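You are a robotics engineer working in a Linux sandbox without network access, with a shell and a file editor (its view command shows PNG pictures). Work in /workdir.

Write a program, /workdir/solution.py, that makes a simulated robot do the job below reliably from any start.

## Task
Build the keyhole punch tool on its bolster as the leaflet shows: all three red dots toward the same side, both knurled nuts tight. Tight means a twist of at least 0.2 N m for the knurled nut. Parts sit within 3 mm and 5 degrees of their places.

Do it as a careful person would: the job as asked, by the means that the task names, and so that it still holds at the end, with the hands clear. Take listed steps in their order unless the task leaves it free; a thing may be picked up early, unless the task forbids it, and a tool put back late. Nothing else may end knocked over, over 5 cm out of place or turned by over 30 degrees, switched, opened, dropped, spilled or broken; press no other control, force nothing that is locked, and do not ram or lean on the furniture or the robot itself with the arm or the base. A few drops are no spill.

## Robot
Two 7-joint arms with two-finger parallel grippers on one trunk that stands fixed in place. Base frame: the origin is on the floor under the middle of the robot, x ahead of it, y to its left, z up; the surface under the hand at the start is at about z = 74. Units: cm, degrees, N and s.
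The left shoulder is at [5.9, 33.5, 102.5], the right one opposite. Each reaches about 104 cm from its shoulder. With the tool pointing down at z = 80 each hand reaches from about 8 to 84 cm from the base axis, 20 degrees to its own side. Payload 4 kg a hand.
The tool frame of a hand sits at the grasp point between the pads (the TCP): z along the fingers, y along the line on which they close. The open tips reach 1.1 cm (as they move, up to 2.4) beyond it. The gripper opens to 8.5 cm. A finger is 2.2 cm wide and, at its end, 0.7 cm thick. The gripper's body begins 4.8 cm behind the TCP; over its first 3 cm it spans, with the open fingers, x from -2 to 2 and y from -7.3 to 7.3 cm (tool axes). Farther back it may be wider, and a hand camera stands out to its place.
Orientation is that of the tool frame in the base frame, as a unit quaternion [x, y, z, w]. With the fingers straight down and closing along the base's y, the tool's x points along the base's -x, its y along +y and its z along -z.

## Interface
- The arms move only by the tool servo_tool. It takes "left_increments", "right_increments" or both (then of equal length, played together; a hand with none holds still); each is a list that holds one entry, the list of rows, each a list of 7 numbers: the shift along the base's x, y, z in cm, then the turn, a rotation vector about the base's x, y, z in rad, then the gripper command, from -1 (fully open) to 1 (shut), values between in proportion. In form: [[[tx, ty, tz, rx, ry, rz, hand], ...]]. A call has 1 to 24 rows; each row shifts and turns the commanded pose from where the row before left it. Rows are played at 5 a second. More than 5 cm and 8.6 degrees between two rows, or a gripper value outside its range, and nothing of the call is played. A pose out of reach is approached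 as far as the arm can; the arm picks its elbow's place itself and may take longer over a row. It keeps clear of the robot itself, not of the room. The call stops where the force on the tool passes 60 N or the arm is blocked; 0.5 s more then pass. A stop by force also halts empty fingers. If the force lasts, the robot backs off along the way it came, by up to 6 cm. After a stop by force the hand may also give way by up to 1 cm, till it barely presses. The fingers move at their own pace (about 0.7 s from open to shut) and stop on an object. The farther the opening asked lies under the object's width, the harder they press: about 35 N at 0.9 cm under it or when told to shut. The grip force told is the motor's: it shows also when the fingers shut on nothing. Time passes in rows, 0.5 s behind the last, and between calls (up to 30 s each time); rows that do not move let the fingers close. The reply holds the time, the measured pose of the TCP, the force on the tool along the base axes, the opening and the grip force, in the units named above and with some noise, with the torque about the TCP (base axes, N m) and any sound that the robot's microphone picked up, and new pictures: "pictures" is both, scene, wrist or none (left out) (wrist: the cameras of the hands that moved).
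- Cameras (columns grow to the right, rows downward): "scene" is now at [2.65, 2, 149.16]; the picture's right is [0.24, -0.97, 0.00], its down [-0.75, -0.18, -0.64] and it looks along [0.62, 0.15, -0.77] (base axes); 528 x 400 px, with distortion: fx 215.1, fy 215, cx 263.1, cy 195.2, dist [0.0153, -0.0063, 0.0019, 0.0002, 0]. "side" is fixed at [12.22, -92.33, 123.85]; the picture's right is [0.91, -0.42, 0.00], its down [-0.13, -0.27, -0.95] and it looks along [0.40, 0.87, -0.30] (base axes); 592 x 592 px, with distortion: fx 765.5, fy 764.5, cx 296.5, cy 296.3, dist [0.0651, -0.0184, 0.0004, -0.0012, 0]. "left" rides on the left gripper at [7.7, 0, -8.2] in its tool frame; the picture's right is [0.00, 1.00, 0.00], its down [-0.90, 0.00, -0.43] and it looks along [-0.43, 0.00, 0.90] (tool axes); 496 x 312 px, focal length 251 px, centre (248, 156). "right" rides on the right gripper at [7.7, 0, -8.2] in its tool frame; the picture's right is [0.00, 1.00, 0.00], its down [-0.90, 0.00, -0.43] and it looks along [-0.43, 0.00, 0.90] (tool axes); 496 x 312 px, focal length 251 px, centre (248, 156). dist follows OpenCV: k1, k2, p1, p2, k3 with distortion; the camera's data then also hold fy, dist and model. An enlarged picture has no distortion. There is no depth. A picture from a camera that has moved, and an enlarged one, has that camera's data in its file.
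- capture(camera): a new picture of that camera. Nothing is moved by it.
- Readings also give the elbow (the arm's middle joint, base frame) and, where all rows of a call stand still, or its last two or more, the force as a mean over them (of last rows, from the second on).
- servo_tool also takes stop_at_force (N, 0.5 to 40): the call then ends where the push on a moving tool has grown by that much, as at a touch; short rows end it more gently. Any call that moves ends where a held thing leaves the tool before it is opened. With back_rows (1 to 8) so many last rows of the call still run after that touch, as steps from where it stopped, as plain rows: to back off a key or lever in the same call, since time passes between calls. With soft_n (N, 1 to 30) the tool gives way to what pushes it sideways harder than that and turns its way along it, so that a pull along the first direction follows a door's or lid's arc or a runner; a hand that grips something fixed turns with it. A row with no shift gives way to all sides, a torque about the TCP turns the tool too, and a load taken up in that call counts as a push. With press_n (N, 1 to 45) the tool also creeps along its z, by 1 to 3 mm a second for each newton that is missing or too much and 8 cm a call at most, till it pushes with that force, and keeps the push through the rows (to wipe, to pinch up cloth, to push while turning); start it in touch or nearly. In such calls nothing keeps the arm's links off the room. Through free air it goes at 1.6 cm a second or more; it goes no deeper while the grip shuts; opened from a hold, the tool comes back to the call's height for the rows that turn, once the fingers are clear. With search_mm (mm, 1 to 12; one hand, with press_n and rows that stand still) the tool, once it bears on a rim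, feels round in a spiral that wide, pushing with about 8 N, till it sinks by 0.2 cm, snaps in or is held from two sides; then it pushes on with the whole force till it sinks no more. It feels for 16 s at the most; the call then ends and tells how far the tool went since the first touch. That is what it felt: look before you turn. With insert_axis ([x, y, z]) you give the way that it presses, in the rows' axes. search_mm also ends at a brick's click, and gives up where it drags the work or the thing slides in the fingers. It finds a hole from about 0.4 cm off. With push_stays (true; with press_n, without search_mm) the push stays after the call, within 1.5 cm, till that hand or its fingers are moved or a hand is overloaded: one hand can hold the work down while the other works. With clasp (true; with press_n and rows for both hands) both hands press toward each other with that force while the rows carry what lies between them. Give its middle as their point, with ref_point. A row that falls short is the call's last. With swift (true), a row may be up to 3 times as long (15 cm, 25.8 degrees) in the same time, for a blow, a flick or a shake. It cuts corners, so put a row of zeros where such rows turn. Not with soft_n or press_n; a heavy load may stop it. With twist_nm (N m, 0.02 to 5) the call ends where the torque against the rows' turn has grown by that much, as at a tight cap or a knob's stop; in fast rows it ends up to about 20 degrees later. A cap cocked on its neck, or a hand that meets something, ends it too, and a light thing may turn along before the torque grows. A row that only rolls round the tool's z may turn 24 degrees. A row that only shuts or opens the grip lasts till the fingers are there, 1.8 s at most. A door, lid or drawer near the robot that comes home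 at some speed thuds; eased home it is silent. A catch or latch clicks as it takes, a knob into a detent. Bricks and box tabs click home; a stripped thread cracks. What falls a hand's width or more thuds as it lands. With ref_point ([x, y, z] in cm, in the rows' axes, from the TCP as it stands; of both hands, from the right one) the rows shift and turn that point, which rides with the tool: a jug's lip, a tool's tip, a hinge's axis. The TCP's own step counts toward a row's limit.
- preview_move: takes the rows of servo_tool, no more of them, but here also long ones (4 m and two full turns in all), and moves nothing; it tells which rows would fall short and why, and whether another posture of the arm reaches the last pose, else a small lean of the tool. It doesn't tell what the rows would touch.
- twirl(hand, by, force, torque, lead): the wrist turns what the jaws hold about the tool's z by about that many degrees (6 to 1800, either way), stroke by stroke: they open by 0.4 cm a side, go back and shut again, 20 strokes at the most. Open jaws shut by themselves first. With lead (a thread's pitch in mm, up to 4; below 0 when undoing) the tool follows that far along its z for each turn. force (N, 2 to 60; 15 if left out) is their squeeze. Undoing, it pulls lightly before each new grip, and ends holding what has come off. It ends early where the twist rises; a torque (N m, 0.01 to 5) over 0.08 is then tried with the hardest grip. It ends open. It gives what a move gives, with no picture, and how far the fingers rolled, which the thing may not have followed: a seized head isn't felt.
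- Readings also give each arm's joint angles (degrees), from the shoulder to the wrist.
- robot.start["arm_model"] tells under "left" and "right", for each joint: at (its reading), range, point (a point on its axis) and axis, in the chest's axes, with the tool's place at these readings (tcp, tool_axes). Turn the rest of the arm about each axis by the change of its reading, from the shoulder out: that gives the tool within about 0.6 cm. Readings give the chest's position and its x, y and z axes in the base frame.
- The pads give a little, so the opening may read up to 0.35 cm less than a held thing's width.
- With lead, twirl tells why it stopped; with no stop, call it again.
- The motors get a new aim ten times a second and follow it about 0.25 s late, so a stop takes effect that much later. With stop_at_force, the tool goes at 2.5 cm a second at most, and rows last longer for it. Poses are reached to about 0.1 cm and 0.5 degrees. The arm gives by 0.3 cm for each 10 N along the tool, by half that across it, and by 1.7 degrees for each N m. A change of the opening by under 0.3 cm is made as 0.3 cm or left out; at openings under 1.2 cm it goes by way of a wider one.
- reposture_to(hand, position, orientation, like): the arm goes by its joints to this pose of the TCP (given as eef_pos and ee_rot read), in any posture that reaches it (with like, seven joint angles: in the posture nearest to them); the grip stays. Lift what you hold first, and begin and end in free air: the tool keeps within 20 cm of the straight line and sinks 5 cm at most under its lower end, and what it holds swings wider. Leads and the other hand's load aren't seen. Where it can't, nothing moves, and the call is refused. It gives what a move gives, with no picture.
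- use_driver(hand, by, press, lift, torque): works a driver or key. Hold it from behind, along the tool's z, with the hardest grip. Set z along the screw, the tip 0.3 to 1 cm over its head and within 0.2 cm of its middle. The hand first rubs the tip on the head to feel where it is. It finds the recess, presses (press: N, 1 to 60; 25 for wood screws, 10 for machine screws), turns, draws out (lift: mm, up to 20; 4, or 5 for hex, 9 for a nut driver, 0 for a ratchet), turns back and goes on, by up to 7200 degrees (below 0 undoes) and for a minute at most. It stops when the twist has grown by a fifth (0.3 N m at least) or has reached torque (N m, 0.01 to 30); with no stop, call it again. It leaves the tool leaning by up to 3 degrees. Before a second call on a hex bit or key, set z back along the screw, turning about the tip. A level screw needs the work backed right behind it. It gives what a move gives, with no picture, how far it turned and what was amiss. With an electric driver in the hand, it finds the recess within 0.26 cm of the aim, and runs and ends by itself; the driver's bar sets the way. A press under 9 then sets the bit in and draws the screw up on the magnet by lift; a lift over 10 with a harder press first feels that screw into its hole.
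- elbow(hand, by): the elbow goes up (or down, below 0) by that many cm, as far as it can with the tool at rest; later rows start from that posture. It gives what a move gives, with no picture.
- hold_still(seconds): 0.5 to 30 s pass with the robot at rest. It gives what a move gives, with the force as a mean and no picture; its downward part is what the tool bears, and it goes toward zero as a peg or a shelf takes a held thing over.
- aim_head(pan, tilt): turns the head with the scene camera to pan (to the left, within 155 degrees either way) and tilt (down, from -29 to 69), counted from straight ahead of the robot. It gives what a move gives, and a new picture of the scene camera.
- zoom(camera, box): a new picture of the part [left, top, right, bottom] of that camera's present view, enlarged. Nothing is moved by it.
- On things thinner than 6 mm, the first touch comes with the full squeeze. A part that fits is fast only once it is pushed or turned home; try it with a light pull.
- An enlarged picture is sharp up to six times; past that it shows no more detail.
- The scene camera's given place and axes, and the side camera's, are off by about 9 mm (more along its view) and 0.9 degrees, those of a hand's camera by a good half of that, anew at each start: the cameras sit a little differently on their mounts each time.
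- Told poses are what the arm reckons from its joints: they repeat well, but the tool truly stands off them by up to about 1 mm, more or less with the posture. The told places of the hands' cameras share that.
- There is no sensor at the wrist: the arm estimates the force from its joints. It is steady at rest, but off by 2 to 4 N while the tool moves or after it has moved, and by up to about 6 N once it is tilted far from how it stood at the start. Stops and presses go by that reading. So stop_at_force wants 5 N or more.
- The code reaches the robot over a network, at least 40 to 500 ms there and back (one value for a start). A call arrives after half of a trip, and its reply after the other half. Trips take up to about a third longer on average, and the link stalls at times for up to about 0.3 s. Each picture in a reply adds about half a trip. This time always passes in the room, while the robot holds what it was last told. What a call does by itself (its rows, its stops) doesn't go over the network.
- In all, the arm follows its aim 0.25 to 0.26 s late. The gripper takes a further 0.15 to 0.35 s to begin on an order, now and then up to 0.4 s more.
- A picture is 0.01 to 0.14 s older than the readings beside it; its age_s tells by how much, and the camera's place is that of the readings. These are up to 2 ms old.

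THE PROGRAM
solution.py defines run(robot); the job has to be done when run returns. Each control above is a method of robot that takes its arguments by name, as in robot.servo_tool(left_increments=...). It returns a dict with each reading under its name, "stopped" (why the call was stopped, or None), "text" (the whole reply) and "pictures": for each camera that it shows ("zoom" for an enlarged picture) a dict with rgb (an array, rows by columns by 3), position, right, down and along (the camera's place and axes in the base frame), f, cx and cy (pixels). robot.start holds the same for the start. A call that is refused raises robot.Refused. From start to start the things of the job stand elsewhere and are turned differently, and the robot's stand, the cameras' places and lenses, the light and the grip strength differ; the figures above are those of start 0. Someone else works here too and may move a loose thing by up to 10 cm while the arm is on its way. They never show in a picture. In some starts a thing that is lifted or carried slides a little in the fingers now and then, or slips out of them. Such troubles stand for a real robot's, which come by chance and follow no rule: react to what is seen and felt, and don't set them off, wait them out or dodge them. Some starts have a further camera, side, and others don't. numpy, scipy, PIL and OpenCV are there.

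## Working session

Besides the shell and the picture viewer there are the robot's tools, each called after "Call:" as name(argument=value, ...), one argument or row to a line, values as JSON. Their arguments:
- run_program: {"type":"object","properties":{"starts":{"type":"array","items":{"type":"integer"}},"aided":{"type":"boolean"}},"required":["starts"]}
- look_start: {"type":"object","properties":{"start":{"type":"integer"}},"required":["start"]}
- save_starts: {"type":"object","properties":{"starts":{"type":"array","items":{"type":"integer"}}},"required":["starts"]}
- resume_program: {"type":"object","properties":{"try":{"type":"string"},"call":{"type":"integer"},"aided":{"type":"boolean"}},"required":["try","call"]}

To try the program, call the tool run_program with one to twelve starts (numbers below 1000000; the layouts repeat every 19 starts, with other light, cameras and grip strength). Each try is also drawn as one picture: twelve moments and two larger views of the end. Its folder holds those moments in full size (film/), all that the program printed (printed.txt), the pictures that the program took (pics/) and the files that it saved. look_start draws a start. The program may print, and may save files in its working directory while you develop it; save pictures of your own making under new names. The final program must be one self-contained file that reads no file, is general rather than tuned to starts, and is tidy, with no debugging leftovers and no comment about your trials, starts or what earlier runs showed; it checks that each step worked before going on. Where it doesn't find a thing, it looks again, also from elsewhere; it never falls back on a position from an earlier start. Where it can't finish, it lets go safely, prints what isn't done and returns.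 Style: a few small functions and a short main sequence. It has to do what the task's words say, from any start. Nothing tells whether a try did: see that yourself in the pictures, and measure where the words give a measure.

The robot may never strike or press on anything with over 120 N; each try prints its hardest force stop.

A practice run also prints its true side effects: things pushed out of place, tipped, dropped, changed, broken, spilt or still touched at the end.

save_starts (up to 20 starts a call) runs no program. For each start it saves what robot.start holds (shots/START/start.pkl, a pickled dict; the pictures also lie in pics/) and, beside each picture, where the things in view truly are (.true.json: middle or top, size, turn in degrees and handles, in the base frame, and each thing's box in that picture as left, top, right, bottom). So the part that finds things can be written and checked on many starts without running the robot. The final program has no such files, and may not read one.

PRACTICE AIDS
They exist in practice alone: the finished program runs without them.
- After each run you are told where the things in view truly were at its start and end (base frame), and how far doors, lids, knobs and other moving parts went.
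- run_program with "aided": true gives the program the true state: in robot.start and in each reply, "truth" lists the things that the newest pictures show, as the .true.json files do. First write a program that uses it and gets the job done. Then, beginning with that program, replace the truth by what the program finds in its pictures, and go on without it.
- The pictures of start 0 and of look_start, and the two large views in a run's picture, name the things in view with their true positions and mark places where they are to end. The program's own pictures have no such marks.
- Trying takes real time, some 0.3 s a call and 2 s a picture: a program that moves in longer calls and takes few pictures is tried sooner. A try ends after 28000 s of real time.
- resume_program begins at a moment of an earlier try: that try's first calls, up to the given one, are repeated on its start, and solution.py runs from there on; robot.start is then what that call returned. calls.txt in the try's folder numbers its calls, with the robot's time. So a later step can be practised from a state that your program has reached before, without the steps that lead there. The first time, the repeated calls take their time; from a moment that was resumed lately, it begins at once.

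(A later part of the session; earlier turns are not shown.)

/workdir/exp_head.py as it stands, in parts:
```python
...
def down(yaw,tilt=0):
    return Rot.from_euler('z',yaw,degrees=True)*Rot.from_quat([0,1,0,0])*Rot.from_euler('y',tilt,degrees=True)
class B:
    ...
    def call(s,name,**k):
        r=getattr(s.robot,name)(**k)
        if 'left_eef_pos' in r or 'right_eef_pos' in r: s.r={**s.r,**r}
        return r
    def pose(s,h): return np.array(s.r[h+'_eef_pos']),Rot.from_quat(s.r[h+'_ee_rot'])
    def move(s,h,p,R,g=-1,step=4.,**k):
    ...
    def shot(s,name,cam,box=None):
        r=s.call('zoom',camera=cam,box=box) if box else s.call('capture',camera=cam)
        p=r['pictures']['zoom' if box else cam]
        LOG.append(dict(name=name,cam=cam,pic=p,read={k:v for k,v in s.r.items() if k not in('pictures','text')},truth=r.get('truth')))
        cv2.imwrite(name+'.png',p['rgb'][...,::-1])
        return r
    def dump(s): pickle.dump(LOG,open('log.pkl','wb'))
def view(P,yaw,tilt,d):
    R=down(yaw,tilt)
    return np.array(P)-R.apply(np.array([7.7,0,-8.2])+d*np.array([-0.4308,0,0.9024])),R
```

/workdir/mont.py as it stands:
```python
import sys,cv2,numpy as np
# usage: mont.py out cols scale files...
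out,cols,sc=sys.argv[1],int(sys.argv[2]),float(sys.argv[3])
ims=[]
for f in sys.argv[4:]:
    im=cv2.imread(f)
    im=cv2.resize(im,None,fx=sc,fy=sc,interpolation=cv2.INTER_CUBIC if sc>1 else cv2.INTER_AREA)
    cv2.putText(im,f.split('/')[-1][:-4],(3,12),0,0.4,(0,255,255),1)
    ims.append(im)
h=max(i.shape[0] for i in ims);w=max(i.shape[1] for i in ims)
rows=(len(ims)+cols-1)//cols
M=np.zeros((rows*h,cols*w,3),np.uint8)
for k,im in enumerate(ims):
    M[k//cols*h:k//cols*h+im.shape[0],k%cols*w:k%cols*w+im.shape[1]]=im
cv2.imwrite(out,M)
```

```bash
cd /workdir/runs/003_start16; head -50 printed.txt | cut -c1-400; python3 ../../mont.py ../../pics/m.png 3 1 b0.png bz0.png bz3.png strip0.png strip1.png punchp0.png punchp1.png shank1.png guide0.png grip-1.png grip0.3.png grip1.png
```

```text
move left [ 45  40 102] err [ 0.   -0.02 -0.01] [-0.11 -0.34 -0.23] None 1.5 [1.1, -0.9, 0.7] [-55.0, 25.7, -65.0, 94.5, 23.9, 75.0, 166.3] 8.53
time: 1.5
left_eef_pos: [45.0, 39.98, 101.99]
left_ee_rot: [0.002, 1.0, -0.001, 0.003]
left_contact_force: [1.1, -0.9, 0.7]
left_ft_torque: [0.11, 0.19, 0.21]
left_grip_width: 8.53
left_gripper_force: 0.0
left_joint angles: [-55.0, 25.7, -65.0, 94.5, 23.9, 75.0, 166.3]
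left_elbow: [15.39, 48.02, 140.7]
right_eef_pos: [49.65, -22.08, 101.4]
right_ee_rot: [0.0, 1.0, 0.0, 0.0]
right_contact_force: [-0.4, 0.2, -0.4]
right_ft_torque: [-0.01, -0.04, -0.02]
right_grip_width: 8.53
right_gripper_force: 0.0
right_joint angles: [-20.0, 30.5, -54.8, 85.3, 25.1, 77.3, 143.5]
right_elbow: [25.4, -40.9, 138.99]
left joints allow a turn about the tool's z of: [50.0, -360.0]
chest position: [0.0, -0.01, 102.48]
chest axes: [[1.0, 0.0001, 0.0], [-0.0001, 1.0, 0.0001], [0.0, -0.0001, 1.0]]
head pan, tilt: [4.7, 56.5]
['stopped', 'text', 'time', 'left_eef_pos', 'left_ee_rot', 'left_contact_force', 'left_ft_torque', 'left_grip_width', 'left_gripper_force', 'left_joint angles', 'left_elbow', 'right_eef_pos', 'right_ee_rot', 'right_contact_force', 'right_ft_torque', 'right_grip_width', 'right_gripper_force', 'right_joint angles', 'right_elbow', "left joints allow a turn about the tool's z of", 'chest position', 'c
move right [60.8  11.   90.31] err [-3.166 -9.12   2.948] [ 0.   -6.94  0.  ] None 4.3 [-1.1, 0.6, -2.0] [27.7, 72.4, -42.0, 7.1, 29.9, 117.3, 143.7] 8.53
taken ['stopped', 'text', 'taken', 'truth', 'pictures'] {'position': array([ 52.85,   1.89, 103.4 ]), 'right': array([ 9.e-04,  1.e+00, -2.e-04]), 'down': array([ 9.916e-01, -9.000e-04,  1.290e-01]), 'along': array([ 1.290e-01, -3.000e-04, -9.916e-01]), 'f': 250.6, 'cx': 248.0, 'cy': 156.0, 'age_s': 0.102}
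move right [54.86 11.   90.46] err [ 0.049 -0.08   0.112] [-0.11  0.    0.  ] None 6.7 [1.0, 0.7, -0.4] [30.3, 60.3, -39.6, 42.0, 33.8, 85.5, 124.3] 8.53
move right [56.18  8.71 90.46] err [ 0.04  -0.004  0.052] [-0.02  0.26  0.  ] None 10.4 [-1.2, 0.9, 0.2] [21.5, 70.8, -80.0, 43.4, 69.4, 97.3, 175.5] 8.53
move right [57.5  14.28 92.31] err [-1.33  -5.367 -1.792] [ 23.97  -6.18 -28.63] None 12.3 [0.9, 1.4, 0.9] [22.3, 74.2, -90.1, 42.2, 79.3, 102.2, 175.4] 8.53
move right [59.2   8.98 90.46] err [-2.996 -0.098  0.012] [ -0.6   -0.13 -68.5 ] None 14.3 [0.2, 2.0, -0.7] [23.2, 79.2, -105.2, 42.2, 93.8, 108.8, 175.2] 8.53
move right [60.74 11.   96.31] err [-3.651 -1.74  -4.502] [ 10.58 -17.37  47.16] None 16.4 [1.0, 1.1, 0.2] [31.3, 76.5, -102.0, 20.0, 93.6, 112.0, 175.4] 8.53
move right [56.18 13.29 90.46] err [ 0.08   0.074 -0.078] [-0.27  0.68 -0.1 ] None 20.8 [-0.2, 1.7, -0.5] [32.0, 78.1, -103.2, 27.4, 95.8, 107.1, 59.9] 8.53
move right [57.5   7.72 92.31] err [ 0.04   0.017 -0.022] [ 0.16 -0.12 -0.19] None 23.5 [0.8, 2.2, -0.9] [4.2, 87.0, -118.6, 67.3, 90.7, 93.4, 17.4] 8.53
move right [ 45 -25 100] err [ 0.05 -0.1   0.03] [ 0.34 -0.34  0.46] None 27.4 [0.2, 0.8, 0.0] [-34.3, 59.3, -107.0, 96.7, 57.1, 100.6, 110.1] 8.53
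move left [52.39 36.49 86.11] err [ 0.025  0.033 -0.022] [ 0.24  0.4  -0.17] None 29.2 [1.8, -0.9, -0.1] [-21.4, 59.0, -48.6, 69.4, 38.6, 94.7, 169.6] 8.53
move left [45.57 38.44 85.97] err [ 0.028 -0.07   0.113] [-0.18 -0.52  0.06] None 31.3 [0.2, -0.5, -0.2] [-55.2, 38.9, -64.2, 119.2, 51.2, 42.1, 156.7] 8.53
move left [73.23 45.61 86.31] err [-2.833 -0.734 -0.042] [ 1.62 -3.3  -7.51] None 35.0 [-0.1, -0.1, -0.6] [-18.6, 80.5, -42.5, 1.5, 23.8, 111.9, 130.8] 8.53
move left [70.81 38.95 86.17] err [0.021 0.056 0.033] [ 0.2  -0.11  0.28] None 37.5 [0.6, -0.1, 0.5] [-12.7, 56.5, -29.7, 56.8, 36.4, 71.5, 93.3] 8.53
move left [73.96 20.52 86.31] err [-1.533  8.645 -0.102] [  8.35 -15.54  36.57] None 39.9 [1.0, 1.0, 0.5] [2.8, 78.3, -35.7, 3.3, 35.6, 109.4, 147.2] 8.53
move left [66.98 21.76 86.17] err [-0.133  0.045  0.003] [ 0.41 -0.06  0.01] None 42.6 [-0.1, -0.3, 0.0] [-10.7, 52.0, -43.3, 75.0, 41.6, 58.0, 152.0] 8.53
move left [48.31 15.   86.31] err [ 0.096 -0.05  -0.082] [-0.14 -0.04 -0.09] None 44.9 [-0.9, 0.9, -1.0] [-2.8, 56.4, -44.7, 71.7, 22.5, 86.0, 140.7] 8.53
move left [41.23 15.   86.17] err [-0.126  0.     0.113] [-0.14  0.02  0.33] None 47.0 [1.1, -0.1, -0.6] [1.2, 27.4, -39.9, 119.6, 40.4, 37.2, 110.8] 8.53
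move left [45 40 95] err [ 0.08 -0.02 -0.03] [-0.34 -0.11 -0.11] None 49.6 [-0.1, 0.2, -0.7] [-47.9, 27.1, -53.2, 102.7, 24.0, 62.3, 166.5] 8.53
move left [45 40 95] err [ 0.01  0.02 -0.04] [0.34 0.23 0.  ] None 50.5 [0.1, 1.0, -0.8] [-47.2, 27.0, -52.8, 102.6, 24.4, 62.8, 165.9] 8.53
move left [45 40 95] err [ 0.    0.01 -0.02] [ 0.23  0.23 -0.11] None 52.4 [0.3, 1.1, -1.1] [-47.3, 27.0, -52.8, 102.6, 24.4, 62.7, 165.9] 6.44
move left [45 40 95] err [-0.01 -0.07  0.09] [-0.11 -0.46 -0.11] None 53.3 [0.7, 0.8, -0.1] [-48.0, 26.6, -53.3, 103.0, 23.9, 62.1, 166.4] 6.44
move left [45 40 95] err [-0.02  0.05 -0.05] [-0.23  0.11 -0.11] None 55.2 [1.2, 0.2, -0.2] [-47.8, 27.1, -53.1, 102.6, 24.0, 62.7, 166.4] 4.25
move left [45 40 95] err [ 0.02 -0.01  0.03] [0.23 0.23 0.23] None 56.2 [0.8, 0.6, -0.3] [-47.3, 26.9, -52.8, 102.5, 24.1, 62.8, 165.7] 4.25
move left [45 40 95] err [ 0.03 -0.03 -0.02] [ 0.23 -0.11 -0.11] None 58.1 [1.6, -0.3, -1.1] [-47.6, 26.8, -53.0, 102.8, 24.2, 62.3, 166.0] 2.92
move left [45 40 95] err [ 0.01  0.04 -0.01] [-0.34 -0.23  0.  ] None 59.0 [0.6, -0.1, -1.5] [-48.2, 27.0, -53.3, 102.8, 23.8, 62.3, 166.6] 2.92
move left [45 40 95] err [ 0.02 -0.03 -0.02] [ 0.11  0.34 -0.11] None 60.9 [0.9, 0.6, 0.7] [-47.3, 27.2, -52.9, 102.4, 24.2, 63.0, 166.0] 1.73
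```

View /workdir/pics/m.png

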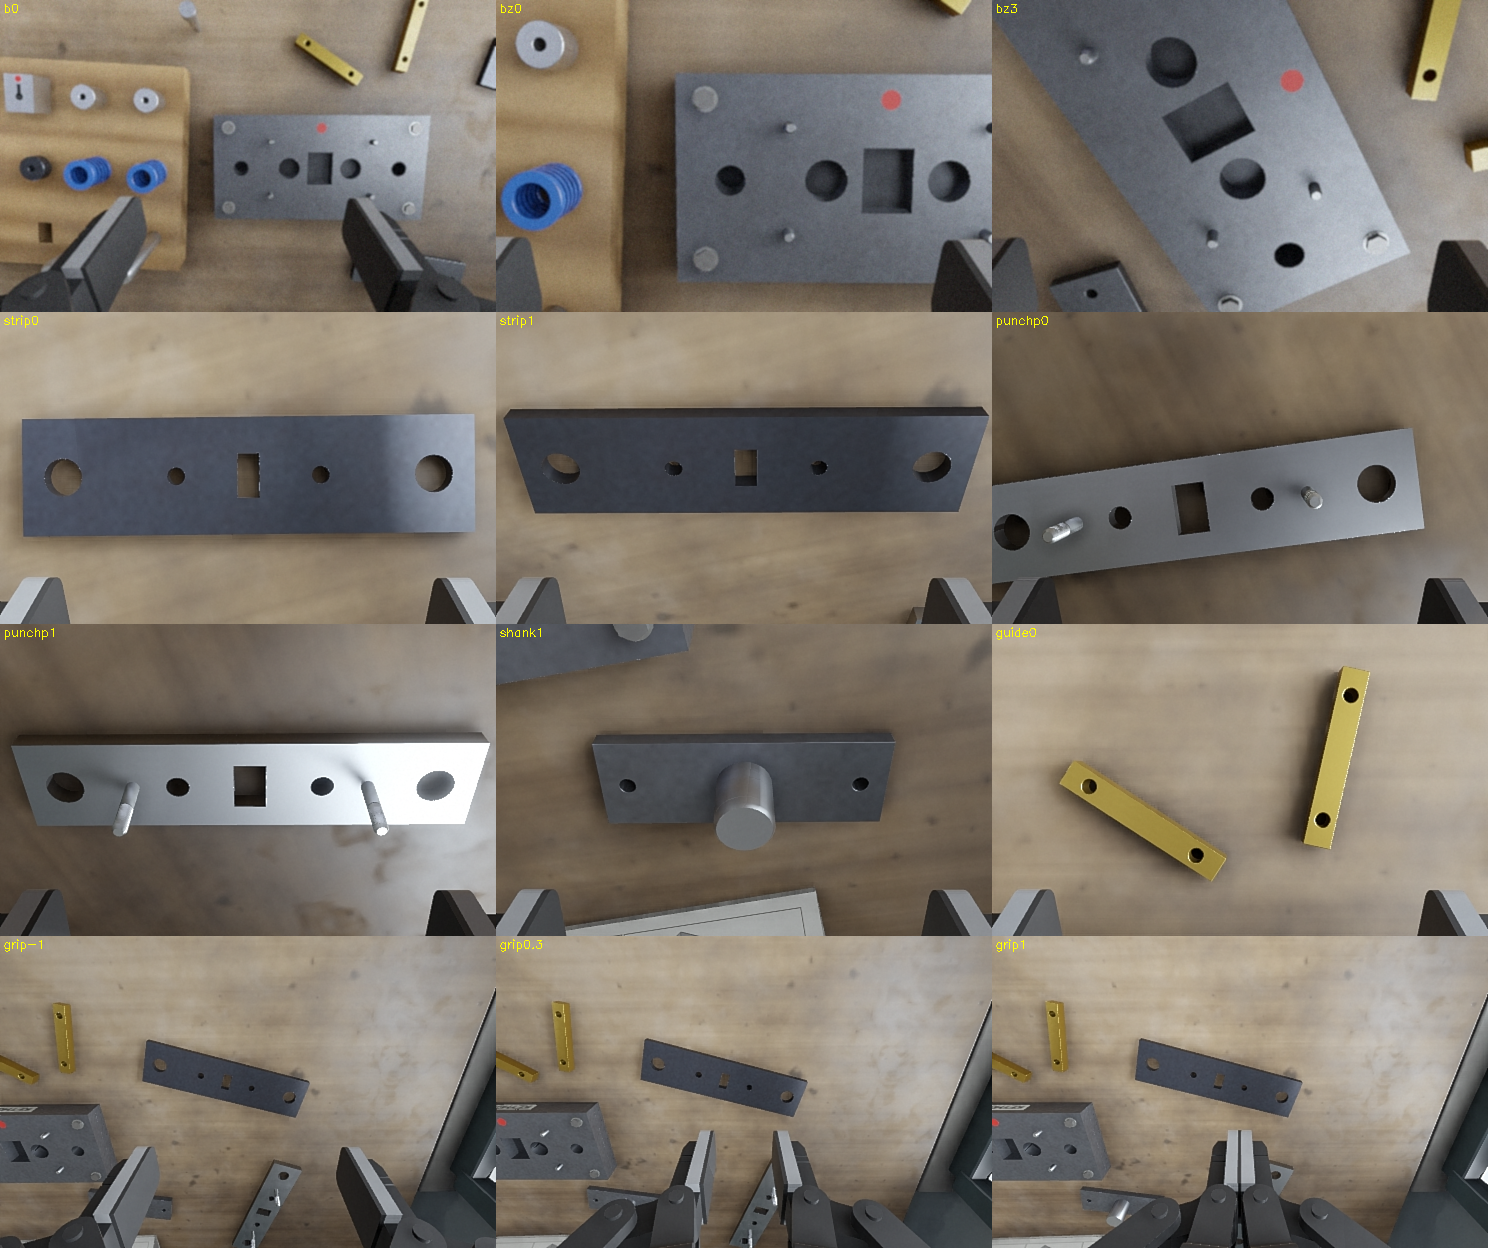

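```bash
cd /workdir; cat exp_head.py > solution.py; cat >> solution.py <<'E'
def run(robot):
    b=B(robot)
    h='left'
    def rows(rs,tag='',**k):
        r=b.call('servo_tool',left_increments=[rs],**k)
        print(tag,r['time'],r[h+'_eef_pos'],np.round(np.degrees((Rot.from_quat(r[h+'_ee_rot'])*down(0).inv()).as_rotvec()),2),r[h+'_contact_force'],r[h+'_ft_torque'],r[h+'_joint angles'],r[h+'_grip_width'],r['stopped'])
        return r
    b.move(h,[35,25,90],down(0),1)
    Z=[0,0,0,0,0,0,1]
    for i in range(3): rows([Z],'zero')
    r=b.call('hold_still',seconds=2); print(r[h+'_eef_pos'],r[h+'_ee_rot'])
    for i in range(6): rows([[0.03,0,0,0,0,0,1]],'+x.03')
    for i in range(6): rows([[-0.03,0,0,0,0,0,1]],'-x.03')
    for i in range(3): rows([[0,0,-0.5,0,0,0,1]]*4,'-z2')
    for i in range(3): rows([[0,0.5,0,0,0,0,1]]*4+[Z]*3,'+y2')
    for i in range(3): rows([[0,-0.5,0,0,0,0,1]]*4+[Z]*3,'-y2')
    r=rows([[0,0,-0.4,0,0,0,1]]*24,'touch',stop_at_force=6); print(r['text'])
    for i in range(2): rows([Z]*3,'zero')
    for i in range(5): rows([[0,0,-0.1,0,0,0,1]]+[Z]*3,'-z.1')
    for i in range(9): rows([[0,0,0.1,0,0,0,1]]+[Z]*3,'+z.1')
    for g in [0.7,0.4,0,-0.3,-1]:
        rows([[0,0,0.5,0,0,0,g]]*2+[[0,0,0,0,0,0,g]]*3,'up')
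        r=rows([[0,0,-0.1,0,0,0,g]]*24,'touch',stop_at_force=6)
    print(robot.preview_move(left_increments=[[[0,0,10,0,0,0,1],[60,0,0,0,0,0,1]]]))
    print(robot.preview_move(left_increments=[[[0,0,10,0,0,0,1],[0,0,0,0,0,2,1]]]))
    print(robot.preview_move(left_increments=[[[0,0,10,0,0,0,1],[0,0,0,0,0,-2,1]]]))
    b.move(h,[35,25,95],down(0),1)
    r=b.call('reposture_to',hand=h,position=[55,15,95],orientation=list(down(-170).as_quat())); print(r['text'])
    r=b.call('elbow',hand=h,by=10); print(r['text'])
E
```

```text
(no output)
```

Call:
run_program(
  starts=[16],
  aided=true,
)

```text
start 16: the program ran to its end; ended at 109 s after 59 calls; force stops 0; side effects: none; picture: runs/004_start16/film.png
truly, at the start (base frame, cm): keyhole die middle [50.7, -19.0, 77.9], turned -93.0 degrees; keyhole punch middle [73.6, -19.6, 76.5], turned -123.0 degrees; stripper plate middle [49.2, 37.4, 74.4], turned -106.0 degrees; punch plate middle [72.1, 42.5, 75.9], turned -20.0 degrees; shank plate middle [70.7, 21.1, 75.9], turned 80.0 degrees; guide pillar middle [65.7, -8.1, 79.0], turned -93.0 degrees; round die middle [51.3, -7.4, 77.9], turned -93.0 degrees; stock guide middle [43.8, 19.1, 74.5], turned 77.0 degrees; die spring middle [58.5, -7.8, 78.3], turned -93.0 degrees; round punch middle [43.4, -3.4, 76.5], turned 59.0 degrees; guide pillar middle [65.4, -13.9, 79.0], turned -93.0 degrees; round die middle [51.0, -13.2, 77.9], turned -93.0 degrees; stock guide middle [46.6, 10.5, 74.5], turned -33.0 degrees; die spring middle [58.2, -13.6, 78.3], turned -93.0 degrees; round punch middle [48.6, -34.6, 76.5], turned 98.0 degrees; knurled nut middle [50.4, -24.8, 77.4], turned -93.0 degrees
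truly, at the end (base frame, cm): keyhole die middle [50.7, -19.0, 77.9], turned -93.0 degrees; keyhole punch middle [73.6, -19.6, 76.5], turned -123.0 degrees; stripper plate middle [49.2, 37.4, 74.4], turned -106.0 degrees; punch plate middle [72.1, 42.5, 75.9], turned -20.0 degrees; shank plate middle [70.7, 21.1, 75.9], turned 80.0 degrees; guide pillar middle [65.7, -8.1, 79.0], turned -93.0 degrees; round die middle [51.3, -7.4, 77.9], turned -93.0 degrees; stock guide middle [43.8, 19.1, 74.5], turned 77.0 degrees; die spring middle [58.5, -7.8, 78.3], turned -93.0 degrees; round punch middle [43.4, -3.4, 76.5], turned 59.0 degrees; guide pillar middle [65.4, -13.9, 79.0], turned -93.0 degrees; round die middle [51.0, -13.2, 77.9], turned -93.0 degrees; stock guide middle [46.6, 10.5, 74.5], turned -33.0 degrees; die spring middle [58.2, -13.6, 78.3], turned -93.0 degrees; round punch middle [48.6, -34.6, 76.5], turned 98.0 degrees; knurled nut middle [50.4, -24.8, 77.4], turned -93.0 degrees
]}, {'name': 'guide pillar', 'centre': [65.4, -13.9, 79.0], 'size': [1.6, 1.6, 9.4], 'yaw': -93.0, 'tilt': 0, 'foot_top_z': [74.3, 83.7]}, {'name': 'round die', 'centre': [51.0, -13.2, 77.9], 'size': [2.2, 2.2, 2.2], 'yaw': -93.0, 'tilt': 0, 'foot_top_z': [76.8, 79.0]}, {'name': 'stock guide', 'centre': [46.6, 10.5, 74.5], 'size': [1.2, 8.0, 1.1], 'yaw': -33.0, 'tilt': 0, 'foot_top_z': [74.0, 75.1]}, {'name': 'die spring', 'centre': [58.2, -13.6, 78.3], 'size': [2.8, 2.8, 3.0], 'yaw': -93.0, 'tilt': 0, 'foot_top_z': [76.8, 79.8]}, {'name': 'round punch', 'centre': [48.6, -34.6, 76.5], 'size': [1.5, 1.5, 5.0], 'yaw': 98.0, 'tilt': 0, 'foot_top_z': [74.0, 79.0]}, {'name': 'knurled nut', 'centre': [50.4, -24.8, 77.4], 'size': [2.5, 2.5, 1.3], 'yaw': -93.0, 'tilt': 0, 'foot_top_z':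 [76.8, 78.1]}], 'pictures': {}}
move left [35 25 95] err [ 0.04 -0.08 -0.04] [ 0.   -0.23 -0.23] None 98.1 [0.6, 0.0, 0.5] [-42.2, 17.9, -70.5, 118.2, 20.3, 57.2, 141.5] 0.0
time: 106.7
left_eef_pos: [55.03, 15.04, 95.01]
left_ee_rot: [0.996, 0.085, -0.002, 0.0]
left_contact_force: [0.5, -0.1, -0.3]
left_ft_torque: [0.01, 0.16, -0.01]
left_grip_width: 0.0
left_gripper_force: 25.0
left_joint angles: [42.1, 36.7, 39.1, 79.5, -23.4, 72.1, -11.2]
left_elbow: [25.29, 16.38, 136.01]
right_eef_pos: [49.64, -22.07, 101.41]
right_ee_rot: [-0.001, 1.0, 0.0, 0.0]
right_contact_force: [1.1, 1.3, -0.2]
right_ft_torque: [-0.22, 0.14, -0.02]
right_grip_width: 8.53
right_gripper_force: 0.1
right_joint angles: [-20.0, 30.4, -54.8, 85.3, 25.1, 77.2, 143.5]
right_elbow: [25.31, -40.89, 139.0]
chest position: [0.0, 0.0, 102.48]
chest axes: [[1.0, 0.0, 0.0], [0.0, 1.0, 0.0], [0.0, 0.0, 1.0]]
head pan, tilt: [4.7, 56.5]
time: 108.5
left_eef_pos: [55.02, 15.05, 95.01]
left_ee_rot: [0.996, 0.085, -0.002, 0.0]
left_contact_force: [1.7, 0.5, -0.4]
left_ft_torque: [-0.09, 0.34, 0.03]
left_grip_width: 0.0
left_gripper_force: 24.8
left_joint angles: [28.6, 33.5, 14.7, 79.0, -8.7, 68.8, -22.8]
left_elbow: [26.79, 22.3, 137.53]
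left hand out of reach, approached as far as the arm can: row 1
right_eef_pos: [49.64, -22.08, 101.41]
right_ee_rot: [-0.001, 1.0, 0.0, 0.0]
right_contact_force: [1.0, 1.3, -0.2]
right_ft_torque: [-0.21, 0.14, -0.03]
right_grip_width: 8.53
right_gripper_force: 0.1
right_joint angles: [-20.0, 30.4, -54.8, 85.3, 25.1, 77.2, 143.5]
right_elbow: [25.31, -40.89, 139.0]
chest position: [0.0, 0.0, 102.48]
chest axes: [[1.0, 0.0, 0.0], [0.0, 1.0, 0.0], [0.0, 0.0, 1.0]]
head pan, tilt: [4.7, 56.5]
```

```bash
cd /workdir; cat runs/004*/printed.txt | grep -v -E "^(right_|chest|head)" | cut -c1-700 | head -75
```

```text
move left [35 25 90] err [-0.06  0.02  0.03] [0.11 0.11 0.  ] None 2.0 [0.2, -0.1, -0.4] [-33.2, 22.8, -61.9, 123.4, 27.0, 48.8, 134.6] 0.0
zero 3.0 [34.96, 25.03, 90.0] [0.   0.23 0.  ] [0.5, -0.3, -0.4] [0.03, 0.18, 0.25] [-33.2, 22.9, -61.9, 123.4, 27.0, 48.9, 134.7] 0.0 None
zero 3.9 [34.97, 25.03, 90.01] [0.   0.23 0.  ] [0.5, -0.2, -0.5] [0.03, 0.17, 0.26] [-33.2, 22.9, -61.9, 123.4, 27.0, 48.9, 134.7] 0.0 None
zero 4.9 [34.97, 25.03, 90.01] [0.   0.23 0.  ] [0.5, -0.3, -0.5] [0.03, 0.17, 0.25] [-33.2, 22.9, -61.9, 123.4, 27.0, 48.9, 134.7] 0.0 None
[34.97, 25.03, 90.0] [0.0, 1.0, 0.0, -0.002]
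+x.03 8.6 [34.97, 25.03, 90.01] [0.   0.23 0.  ] [0.6, -0.2, -0.5] [0.02, 0.2, 0.25] [-33.2, 22.9, -61.9, 123.4, 27.0, 48.9, 134.7] 0.0 None
+x.03 9.5 [35.08, 25.0, 90.01] [0.   0.23 0.  ] [0.3, -0.6, -0.6] [-0.05, 0.18, 0.29] [-33.1, 23.0, -61.8, 123.2, 27.1, 49.0, 134.7] 0.0 None
+x.03 10.5 [35.08, 25.0, 90.01] [0.   0.23 0.  ] [0.3, -0.5, -0.6] [-0.07, 0.17, 0.29] [-33.1, 23.0, -61.8, 123.2, 27.1, 48.9, 134.7] 0.0 None
+x.03 11.4 [35.08, 25.0, 90.01] [0.   0.23 0.  ] [0.3, -0.6, -0.6] [-0.06, 0.17, 0.29] [-33.1, 23.0, -61.8, 123.2, 27.1, 48.9, 134.7] 0.0 None
+x.03 12.4 [35.17, 25.04, 90.03] [0.   0.23 0.  ] [1.5, -0.5, 0.0] [-0.07, 0.36, 0.21] [-33.0, 23.1, -61.7, 123.1, 27.2, 49.0, 134.7] 0.0 None
+x.03 13.3 [35.17, 25.04, 90.03] [0.   0.23 0.  ] [1.5, -0.5, 0.0] [-0.08, 0.37, 0.22] [-33.0, 23.1, -61.7, 123.1, 27.2, 49.0, 134.7] 0.0 None
-x.03 14.3 [35.17, 25.04, 90.03] [0.   0.23 0.  ] [1.5, -0.5, -0.1] [-0.08, 0.37, 0.22] [-33.0, 23.1, -61.7, 123.1, 27.2, 49.0, 134.7] 0.0 None
-x.03 15.2 [35.16, 25.04, 90.03] [0.   0.23 0.  ] [1.4, -0.5, 0.0] [-0.08, 0.36, 0.21] [-33.0, 23.1, -61.7, 123.1, 27.2, 49.0, 134.7] 0.0 None
-x.03 16.2 [35.06, 25.02, 90.02] [0.11 0.11 0.  ] [1.2, -0.1, -0.1] [-0.01, 0.27, 0.16] [-33.1, 22.9, -61.8, 123.2, 27.1, 48.9, 134.7] 0.0 None
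-x.03 17.1 [35.07, 25.02, 90.02] [0.   0.23 0.  ] [1.2, -0.2, -0.1] [-0.02, 0.27, 0.16] [-33.1, 23.0, -61.8, 123.2, 27.1, 49.0, 134.7] 0.0 None
-x.03 18.1 [35.07, 25.02, 90.02] [0.   0.23 0.  ] [1.2, -0.2, -0.1] [-0.02, 0.26, 0.17] [-33.1, 23.0, -61.8, 123.2, 27.1, 49.0, 134.7] 0.0 None
-x.03 19.1 [34.98, 25.01, 90.02] [0.11 0.11 0.  ] [0.8, -0.3, -0.3] [0.06, 0.26, 0.12] [-33.2, 22.8, -61.9, 123.4, 27.0, 48.9, 134.6] 0.0 None
-z2 20.6 [34.92, 25.03, 87.97] [0.11 0.34 0.  ] [1.0, 1.2, 0.9] [-0.22, 0.28, 0.22] [-29.9, 25.1, -58.6, 125.3, 30.5, 45.5, 131.3] 0.0 None
-z2 22.2 [34.94, 24.95, 85.98] [0.11 0.23 0.  ] [0.9, 0.5, 0.1] [-0.1, 0.1, 0.17] [-26.4, 27.3, -55.1, 127.0, 34.2, 42.1, 127.7] 0.0 None
-z2 23.7 [35.0, 24.97, 84.04] [0.11 0.23 0.  ] [1.0, 0.9, -0.4] [-0.17, 0.16, 0.28] [-23.2, 29.6, -51.4, 128.4, 38.1, 38.8, 124.2] 0.0 None
+y2 25.9 [34.98, 26.99, 83.94] [0.11 0.23 0.  ] [1.3, 0.1, -0.6] [-0.06, 0.06, 0.1] [-27.3, 29.3, -51.8, 129.4, 38.5, 38.2, 127.3] 0.0 None
+y2 28.0 [35.0, 29.0, 84.0] [0.11 0.23 0.  ] [0.3, -0.8, -0.8] [0.06, -0.03, 0.09] [-31.7, 29.1, -52.3, 129.9, 38.7, 38.1, 130.9] 0.0 None
+y2 30.2 [34.98, 30.98, 84.0] [0.11 0.23 0.  ] [0.1, 0.9, 0.2] [0.0, -0.02, 0.15] [-35.9, 29.1, -52.8, 130.2, 38.9, 38.1, 134.4] 0.0 None
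-y2 32.3 [34.98, 29.03, 84.0] [0.11 0.23 0.  ] [1.3, 1.4, -0.6] [-0.17, 0.35, 0.16] [-31.8, 29.2, -52.5, 129.9, 38.7, 38.2, 130.9] 0.0 None
-y2 34.5 [35.03, 26.99, 84.0] [0.11 0.23 0.  ] [-0.4, 0.9, -1.4] [-0.22, 0.15, 0.14] [-27.5, 29.4, -52.0, 129.3, 38.5, 38.4, 127.4] 0.0 None
-y2 36.6 [34.96, 25.04, 84.02] [0.11 0.23 0.  ] [1.3, 0.7, -0.7] [-0.13, 0.4, 0.15] [-23.4, 29.6, -51.6, 128.6, 38.3, 38.7, 124.1] 0.0 None
touch 41.6 [34.94, 25.04, 76.36] [0.11 0.23 0.  ] [1.5, 0.1, 1.2] [0.08, 0.2, 0.2] [-9.6, 38.3, -34.0, 132.8, 56.6, 24.6, 107.7] 0.0 stopped in row 21 (left hand): the force on the tool changed by as much as was asked; the commanded pose now lies on the row's line, as far along as the tool got
time: 41.6
left_eef_pos: [34.94, 25.04, 76.36]
left_ee_rot: [0.0, 1.0, 0.001, -0.002]
left_contact_force: [1.5, 0.1, 1.2]
left_ft_torque: [0.08, 0.2, 0.2]
left_grip_width: 0.0
left_gripper_force: 24.6
left_joint angles: [-9.6, 38.3, -34.0, 132.8, 56.6, 24.6, 107.7]
left_elbow: [31.31, 37.99, 135.7]
left joints allow a turn about the tool's z of: [90.0, -360.0]
stopped in row 21 (left hand): the force on the tool changed by as much as was asked; the commanded pose now lies on the row's line, as far along as the tool got
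zero 43.0 [34.95, 25.03, 76.36] [0.11 0.23 0.  ] [1.2, -0.1, 0.9] [0.08, 0.22, 0.2] [-9.6, 38.3, -34.0, 132.8, 56.6, 24.6, 107.7] 0.0 None
zero 44.3 [34.95, 25.03, 76.36] [0.11 0.23 0.  ] [1.2, -0.2, 0.9] [0.08, 0.22, 0.2] [-9.6, 38.3, -34.0, 132.8, 56.6, 24.6, 107.7] 0.0 None
-z.1 45.9 [34.97, 25.03, 76.36] [ 0.11  0.23 -0.11] [-0.5, -0.2, 4.0] [0.06, 0.21, 0.18] [-9.7, 38.4, -34.1, 132.7, 56.5, 24.7, 107.8] 0.0 None
-z.1 47.4 [34.96, 25.03, 76.36] [0.11 0.11 0.  ] [0.5, 0.1, 6.7] [0.07, 0.22, 0.2] [-9.6, 38.3, -33.9, 132.8, 56.7, 24.6, 107.6] 0.0 None
-z.1 49.0 [34.96, 25.03, 76.36] [0.11 0.11 0.  ] [0.2, 0.3, 9.7] [0.07, 0.25, 0.19] [-9.5, 38.3, -33.9, 132.8, 56.7, 24.5, 107.5] 0.0 None
-z.1 50.5 [34.96, 25.02, 76.36] [0.23 0.11 0.  ] [-0.1, 0.6, 12.8] [0.08, 0.26, 0.19] [-9.5, 38.3, -33.8, 132.8, 56.8, 24.5, 107.5] 0.0 None
-z.1 52.1 [34.96, 25.02, 76.35] [0.23 0.   0.  ] [-0.3, 0.7, 15.8] [0.08, 0.27, 0.19] [-9.5, 38.3, -33.8, 132.8, 56.8, 24.5, 107.4] 0.0 None
+z.1 53.6 [34.96, 25.02, 76.36] [0.23 0.11 0.  ] [-0.1, 0.5, 12.8] [0.08, 0.26, 0.2] [-9.5, 38.3, -33.8, 132.8, 56.8, 24.5, 107.5] 0.0 None
+z.1 55.2 [34.96, 25.03, 76.36] [0.11 0.11 0.  ] [0.2, 0.4, 9.8] [0.07, 0.24, 0.19] [-9.5, 38.3, -33.9, 132.8, 56.7, 24.5, 107.5] 0.0 None
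+z.1 56.7 [34.97, 25.03, 76.36] [0.11 0.11 0.  ] [0.5, 0.1, 6.8] [0.08, 0.23, 0.2] [-9.6, 38.3, -33.9, 132.8, 56.7, 24.6, 107.6] 0.0 None
+z.1 58.3 [34.97, 25.03, 76.36] [0.11 0.11 0.  ] [0.8, 0.0, 3.9] [0.07, 0.21, 0.19] [-9.6, 38.3, -33.9, 132.8, 56.7, 24.6, 107.6] 0.0 None
+z.1 59.8 [34.97, 25.03, 76.36] [0.11 0.23 0.  ] [1.5, -0.2, 0.8] [0.08, 0.21, 0.2] [-9.7, 38.4, -34.0, 132.7, 56.6, 24.7, 107.7] 0.0 None
+z.1 61.4 [34.95, 25.01, 76.48] [0.11 0.23 0.  ] [1.3, 0.4, 0.5] [-0.01, 0.22, 0.11] [-9.9, 38.2, -34.3, 132.7, 56.3, 24.9, 108.0] 0.0 None
+z.1 63.0 [34.96, 25.0, 76.57] [0.11 0.23 0.  ] [1.0, 0.3, -0.9] [0.01, 0.21, 0.05] [-10.1, 38.1, -34.6, 132.7, 56.0, 25.0, 108.2] 0.0 None
+z.1 64.5 [34.97, 25.0, 76.67] [0.11 0.23 0.  ] [0.7, 0.1, -1.1] [0.07, 0.09, 0.01] [-10.2, 38.0, -34.8, 132.7, 55.8, 25.2, 108.4] 0.0 None
+z.1 66.0 [34.96, 25.01, 76.75] [0.11 0.23 0.  ] [0.1, 0.2, 0.4] [-0.01, 0.01, 0.03] [-10.4, 37.9, -35.1, 132.6, 55.5, 25.4, 108.6] 0.0 None
up 67.8 [35.0, 25.01, 77.77] [0.11 0.23 0.  ] [0.2, -0.6, -0.1] [0.0, 0.06, -0.02] [-12.5, 36.8, -37.8, 132.1, 52.8, 27.5, 111.1] 1.3 None
touch 72.0 [34.95, 25.01, 76.39] [0.11 0.23 0.  ] [0.6, 0.4, 0.0] [-0.1, 0.22, 0.26] [-9.8, 38.4, -34.2, 132.7, 56.5, 24.8, 107.8] 1.3 stopped in row 17 (left hand): the force on the tool changed by as much as was asked; the commanded pose now lies on the row's line, as far along as the tool got
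up 73.7 [34.96, 24.99, 77.39] [0.11 0.23 0.  ] [0.2, 0.1, -0.9] [-0.04, 0.14, 0.06] [-11.7, 37.3, -36.9, 132.3, 53.8, 26.8, 110.2] 2.59 None
touch 77.0 [35.01, 25.04, 76.34] [0.11 0.23 0.  ] [0.3, -0.3, 1.0] [-0.02, 0.14, 0.23] [-9.8, 38.4, -34.2, 132.7, 56.6, 24.8, 107.7] 2.59 stopped in row 13 (left hand): the force on the tool changed by as much as was asked; the commanded pose now lies on the row's line, as far along as the tool got
up 78.8 [34.96, 24.98, 77.35] [0.11 0.23 0.  ] [0.8, 0.2, -0.3] [-0.15, 0.25, -0.01] [-11.7, 37.3, -36.9, 132.3, 53.9, 26.7, 110.0] 4.28 None
touch 82.6 [34.97, 25.04, 76.18] [0.11 0.23 0.  ] [-0.3, 0.1, 0.2] [-0.14, 0.07, 0.35] [-9.6, 38.6, -33.7, 132.8, 57.2, 24.4, 107.3] 4.28 stopped in row 15 (left hand): the force on the tool changed by as much as was asked; the commanded pose now lies on the row's line, as far along as the tool got
up 84.3 [35.03, 24.98, 77.16] [0.11 0.23 0.  ] [1.3, 0.4, -0.1] [-0.12, 0.32, 0.12] [-11.5, 37.6, -36.5, 132.3, 54.4, 26.5, 109.7] 5.62 None
touch 88.2 [34.98, 25.03, 75.96] [0.11 0.23 0.  ] [0.7, 0.6, 0.7] [-0.12, 0.02, 0.2] [-9.1, 38.9, -33.2, 132.8, 57.8, 24.0, 106.7] 5.62 stopped in row 15 (left hand): the force on the tool changed by as much as was asked; the commanded pose now lies on the row's line, as far along as the tool got
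up 89.9 [34.97, 24.97, 76.93] [0.11 0.23 0.  ] [1.0, -0.1, -1.5] [0.02, 0.12, 0.09] [-11.0, 37.8, -35.9, 132.5, 55.1, 26.0, 109.0] 8.5 None
touch 95.0 [34.95, 25.06, 75.08] [0.   0.23 0.  ] [0.4, 0.9, 0.9] [-0.12, 0.14, 0.28] [-7.3, 39.9, -30.7, 133.1, 60.5, 22.1, 104.2] 8.53 stopped in row 22 (left hand): the force on the tool changed by as much as was asked; the commanded pose now lies on the row's line, as far along as the tool got
{'stopped': None, 'text': 'left hand would fall short: row 2 (row 2: joint 4 at its end (1 is at the shoulder); short by 17.1 cm and 0.0 degrees; no clear posture reaches the last pose from here)', 'left hand would fall short': 'row 2 (row 2: joint 4 at its end (1 is at the shoulder); short by 17.1 cm and 0.0 degrees; no clear posture reaches the last pose from here)', 'truth': [{'name': 'keyhole die', 'centre': [50.7, -19.0, 77.9], 'size': [2.6, 3.4, 2.2], 'yaw': -93.0, 'tilt': 0, 'foot_top_z': [76.8, 79.0]}, {'name': 'keyhole punch', 'centre': [73.6, -19.6, 76.5], 'size': [2.0, 2.8, 5.0], 'yaw': -123.0, 'tilt': 0, 'foot_top_z': [74.0, 79.0]}, {'name': 'stripper plate', 'centre': [49.2, 37.
{'stopped': None, 'text': 'every row is in reach', 'every row is in reach': '', 'truth': [{'name': 'keyhole die', 'centre': [50.7, -19.0, 77.9], 'size': [2.6, 3.4, 2.2], 'yaw': -93.0, 'tilt': 0, 'foot_top_z': [76.8, 79.0]}, {'name': 'keyhole punch', 'centre': [73.6, -19.6, 76.5], 'size': [2.0, 2.8, 5.0], 'yaw': -123.0, 'tilt': 0, 'foot_top_z': [74.0, 79.0]}, {'name': 'stripper plate', 'centre': [49.2, 37.4, 74.4], 'size': [20.0, 5.2, 0.8], 'yaw': -106.0, 'tilt': 0, 'foot_top_z': [74.0, 74.8]}, {'name': 'punch plate', 'centre': [72.1, 42.5, 75.9], 'size': [20.0, 4.4, 3.9], 'yaw': -20.0, 'tilt': 0, 'foot_top_z': [74.0, 77.9]}, {'name': 'shank plate', 'centre':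 [70.7, 21.1, 75.9], 'size': [12.8
{'stopped': None, 'text': 'left hand would fall short: row 2 (row 2: joint 6, 7 at its end (1 is at the shoulder); short by 0.2 cm and 10.0 degrees; another posture of the arm reaches the last pose)', 'left hand would fall short': 'row 2 (row 2: joint 6, 7 at its end (1 is at the shoulder); short by 0.2 cm and 10.0 degrees; another posture of the arm reaches the last pose)', 'truth': [{'name': 'keyhole die', 'centre': [50.7, -19.0, 77.9], 'size': [2.6, 3.4, 2.2], 'yaw': -93.0, 'tilt': 0, 'foot_top_z': [76.8, 79.0]}, {'name': 'keyhole punch', 'centre': [73.6, -19.6, 76.5], 'size': [2.0, 2.8, 5.0], 'yaw': -123.0, 'tilt': 0, 'foot_top_z': [74.0, 79.0]}, {'name': 'stripper plate', 'centre': [49.
move left [35 25 95] err [ 0.04 -0.08 -0.04] [ 0.   -0.23 -0.23] None 98.1 [0.6, 0.0, 0.5] [-42.2, 17.9, -70.5, 118.2, 20.3, 57.2, 141.5] 0.0
time: 106.7
left_eef_pos: [55.03, 15.04, 95.01]
left_ee_rot: [0.996, 0.085, -0.002, 0.0]
left_contact_force: [0.5, -0.1, -0.3]
left_ft_torque: [0.01, 0.16, -0.01]
left_grip_width: 0.0
left_gripper_force: 25.0
```

```bash
cd /workdir
cat exp_head.py | sed 's/^        print(.move.*$/        if np.linalg.norm(p1-p)>.3: print("short",p,p1)/' > solution.py; cat >> solution.py <<'E'
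def box(z): return [248-248/z,156-156/z,248+248/z,156+156/z]
def run(robot):
    b=B(robot)
    h='left'
    b.move('right',[35,-50,100],down(-50))
    C=[57.7,7.6,77]
    def go(P,yaw,tilt,d):
        p,R=view(P,yaw,tilt,d); b.move(h,p,R)
    for i,(yaw,tilt,d) in enumerate([(10,0,26),(50,-10,24),(90,0,24),(135,10,26),(180,25.5,24),(180,25.5,34),(180,45,24),(225,10,26),(270,0,24),(270,25,24)]):
        go(C,yaw,tilt,d); b.shot(f'b{i}',h,box(2))
        if i==4:
            for k,bx in enumerate([[124,125,207,187],[206,125,290,187],[289,125,372,187]]): b.shot(f'bb{k}',h,bx)
    b.call('elbow',hand=h,by=20)
    for n,P,yaw,tilt,d,z in [('pin',[57.7,12.8,77],270,-25,20,4),('pock',[57.7,7.6,77],270,-5,20,4),('rp0',[43.4,-3.4,76.5],270,-35,20,4.5),('rp1',[43.4,-3.4,78],270,10,20,6),
        ('rd0',[51.3,-7.4,77.9],270,-30,22,6),('rd1',[51.3,-7.4,79],250,0,22,6),('sp0',[58.5,-7.8,78.3],270,-30,25,6),('pi0',[65.7,-8.1,82],280,-35,25,6),('kd0',[50.7,-19,78],290,-25,25,6),
        ('nu0',[50.4,-24.8,77.4],290,-30,28,6),('gu',[46.6,10.5,74.6],237,-20,22,4),('sh',[70.7,21.1,76],290,-30,22,4),('pp',[72.1,42.5,76],180,70,22,3),('pp1',[72.1,42.5,76],70,-30,22,3)]:
        p,R=b.pose(h); b.move(h,[p[0],p[1],97],R)
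        p,R=view(P,yaw,tilt,d); b.move(h,[p[0],p[1],97],R)
        go(P,yaw,tilt,d); b.shot(n,h,box(z))
    b.move(h,[45,45,100],down(90))
    h='right'
    b.move(h,[45,-25,100],down(-130))
    for n,P,yaw,tilt,d,z in [('kd1',[50.7,-19,79],180,25.5,20,6),('nu1',[50.4,-24.8,78],180,25.5,20,6),('sp1',[58.2,-13.6,79.8],180,25.5,20,6),('kp0',[73.6,-19.6,79],200,25.5,20,6),('kp1',[73.6,-19.6,76.5],327,-35,22,5),('kp2',[73.6,-19.6,76.5],237,80,22,5),('kp3',[73.6,-19.6,76.5],147,85,22,5)]:
        p,R=b.pose(h); b.move(h,[p[0],p[1],97],R)
        p,R=view(P,yaw,tilt,d); p[2]=max(p[2],82); b.move(h,[p[0],p[1],97],R)
        b.move(h,p,R)
        r=b.call('capture',camera=h); c=r['pictures'][h]; q=np.array(P)-c['position']; u=248+c['f']*q@c['right']/(q@c['along']); v=156+c['f']*q@c['down']/(q@c['along'])
        try: b.shot(n,h,[u-248/z,v-156/z,u+248/z,v+156/z])
        except robot.Refused as e: print(n,e)
    b.dump()
E
```

```text
(no output)
```

Call:
run_program(
  starts=[16],
  aided=true,
)

```text
start 16: the program ran to its end; ended at 165 s after 118 calls; force stops 0; side effects: none; picture: runs/005_start16/film.png
truly, at the start (base frame, cm): keyhole die middle [50.7, -19.0, 77.9], turned -93.0 degrees; keyhole punch middle [73.6, -19.6, 76.5], turned -123.0 degrees; stripper plate middle [49.2, 37.4, 74.4], turned -106.0 degrees; punch plate middle [72.1, 42.5, 75.9], turned -20.0 degrees; shank plate middle [70.7, 21.1, 75.9], turned 80.0 degrees; guide pillar middle [65.7, -8.1, 79.0], turned -93.0 degrees; round die middle [51.3, -7.4, 77.9], turned -93.0 degrees; stock guide middle [43.8, 19.1, 74.5], turned 77.0 degrees; die spring middle [58.5, -7.8, 78.3], turned -93.0 degrees; round punch middle [43.4, -3.4, 76.5], turned 59.0 degrees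; guide pillar middle [65.4, -13.9, 79.0], turned -93.0 degrees; round die middle [51.0, -13.2, 77.9], turned -93.0 degrees; stock guide middle [46.6, 10.5, 74.5], turned -33.0 degrees; die spring middle [58.2, -13.6, 78.3], turned -93.0 degrees; round punch middle [48.6, -34.6, 76.5], turned 98.0 degrees; knurled nut middle [50.4, -24.8, 77.4], turned -93.0 degrees
truly, at the end (base frame, cm): keyhole die middle [50.7, -19.0, 77.9], turned -93.0 degrees; keyhole punch middle [73.6, -19.6, 76.5], turned -123.0 degrees; stripper plate middle [49.2, 37.4, 74.4], turned -106.0 degrees; punch plate middle [72.1, 42.5, 75.9], turned -20.0 degrees; shank plate middle [70.7, 21.1, 75.9], turned 80.0 degrees; guide pillar middle [65.7, -8.1, 79.0], turned -93.0 degrees; round die middle [51.3, -7.4, 77.9], turned -93.0 degrees; stock guide middle [43.8, 19.1, 74.5], turned 77.0 degrees; die spring middle [58.5, -7.8, 78.3], turned -93.0 degrees; round punch middle [43.4, -3.4, 76.5], turned 59.0 degrees; guide pillar middle [65.4, -13.9, 79.0], turned -93.0 degrees; round die middle [51.0, -13.2, 77.9], turned -93.0 degrees; stock guide middle [46.6, 10.5, 74.5], turned -33.0 degrees; die spring middle [58.2, -13.6, 78.3], turned -93.0 degrees; round punch middle [48.6, -34.6, 76.5], turned 98.0 degrees; knurled nut middle [50.4, -24.8, 77.4], turned -93.0 degrees
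short [np.float64(63.99426188441788), np.float64(-13.36196072947423), 97] [ 64.98 -17.44  97.25]
short [ 63.99426188 -13.36196073  82.        ] [ 65.3  -17.59  97.22]
kp3 338.2067261810286 is not a number from 0 to 312
```

```bash
cd /workdir/runs/005*; python3 ../../mont.py ../../pics/m.png 4 1 pin.png pock.png rp0.png rp1.png rd0.png sp0.png pi0.png kd0.png nu0.png gu.png sh.png pp1.png kd1.png nu1.png sp1.png kp0.png kp1.png kp2.png kp3.png bb1.png
```

```text
[ WARN:0@0.068] global loadsave.cpp:275 findDecoder imread_('kp3.png'): can't open/read file: check file path/integrity
Traceback (most recent call last):
  File "/workdir/runs/005_start16/../../mont.py", line 7, in <module>
    im=cv2.resize(im,None,fx=sc,fy=sc,interpolation=cv2.INTER_CUBIC if sc>1 else cv2.INTER_AREA)
cv2.error: OpenCV(4.12.0) /io/opencv/modules/imgproc/src/resize.cpp:4208: error: (-215:Assertion failed) !ssize.empty() in function 'resize'
```

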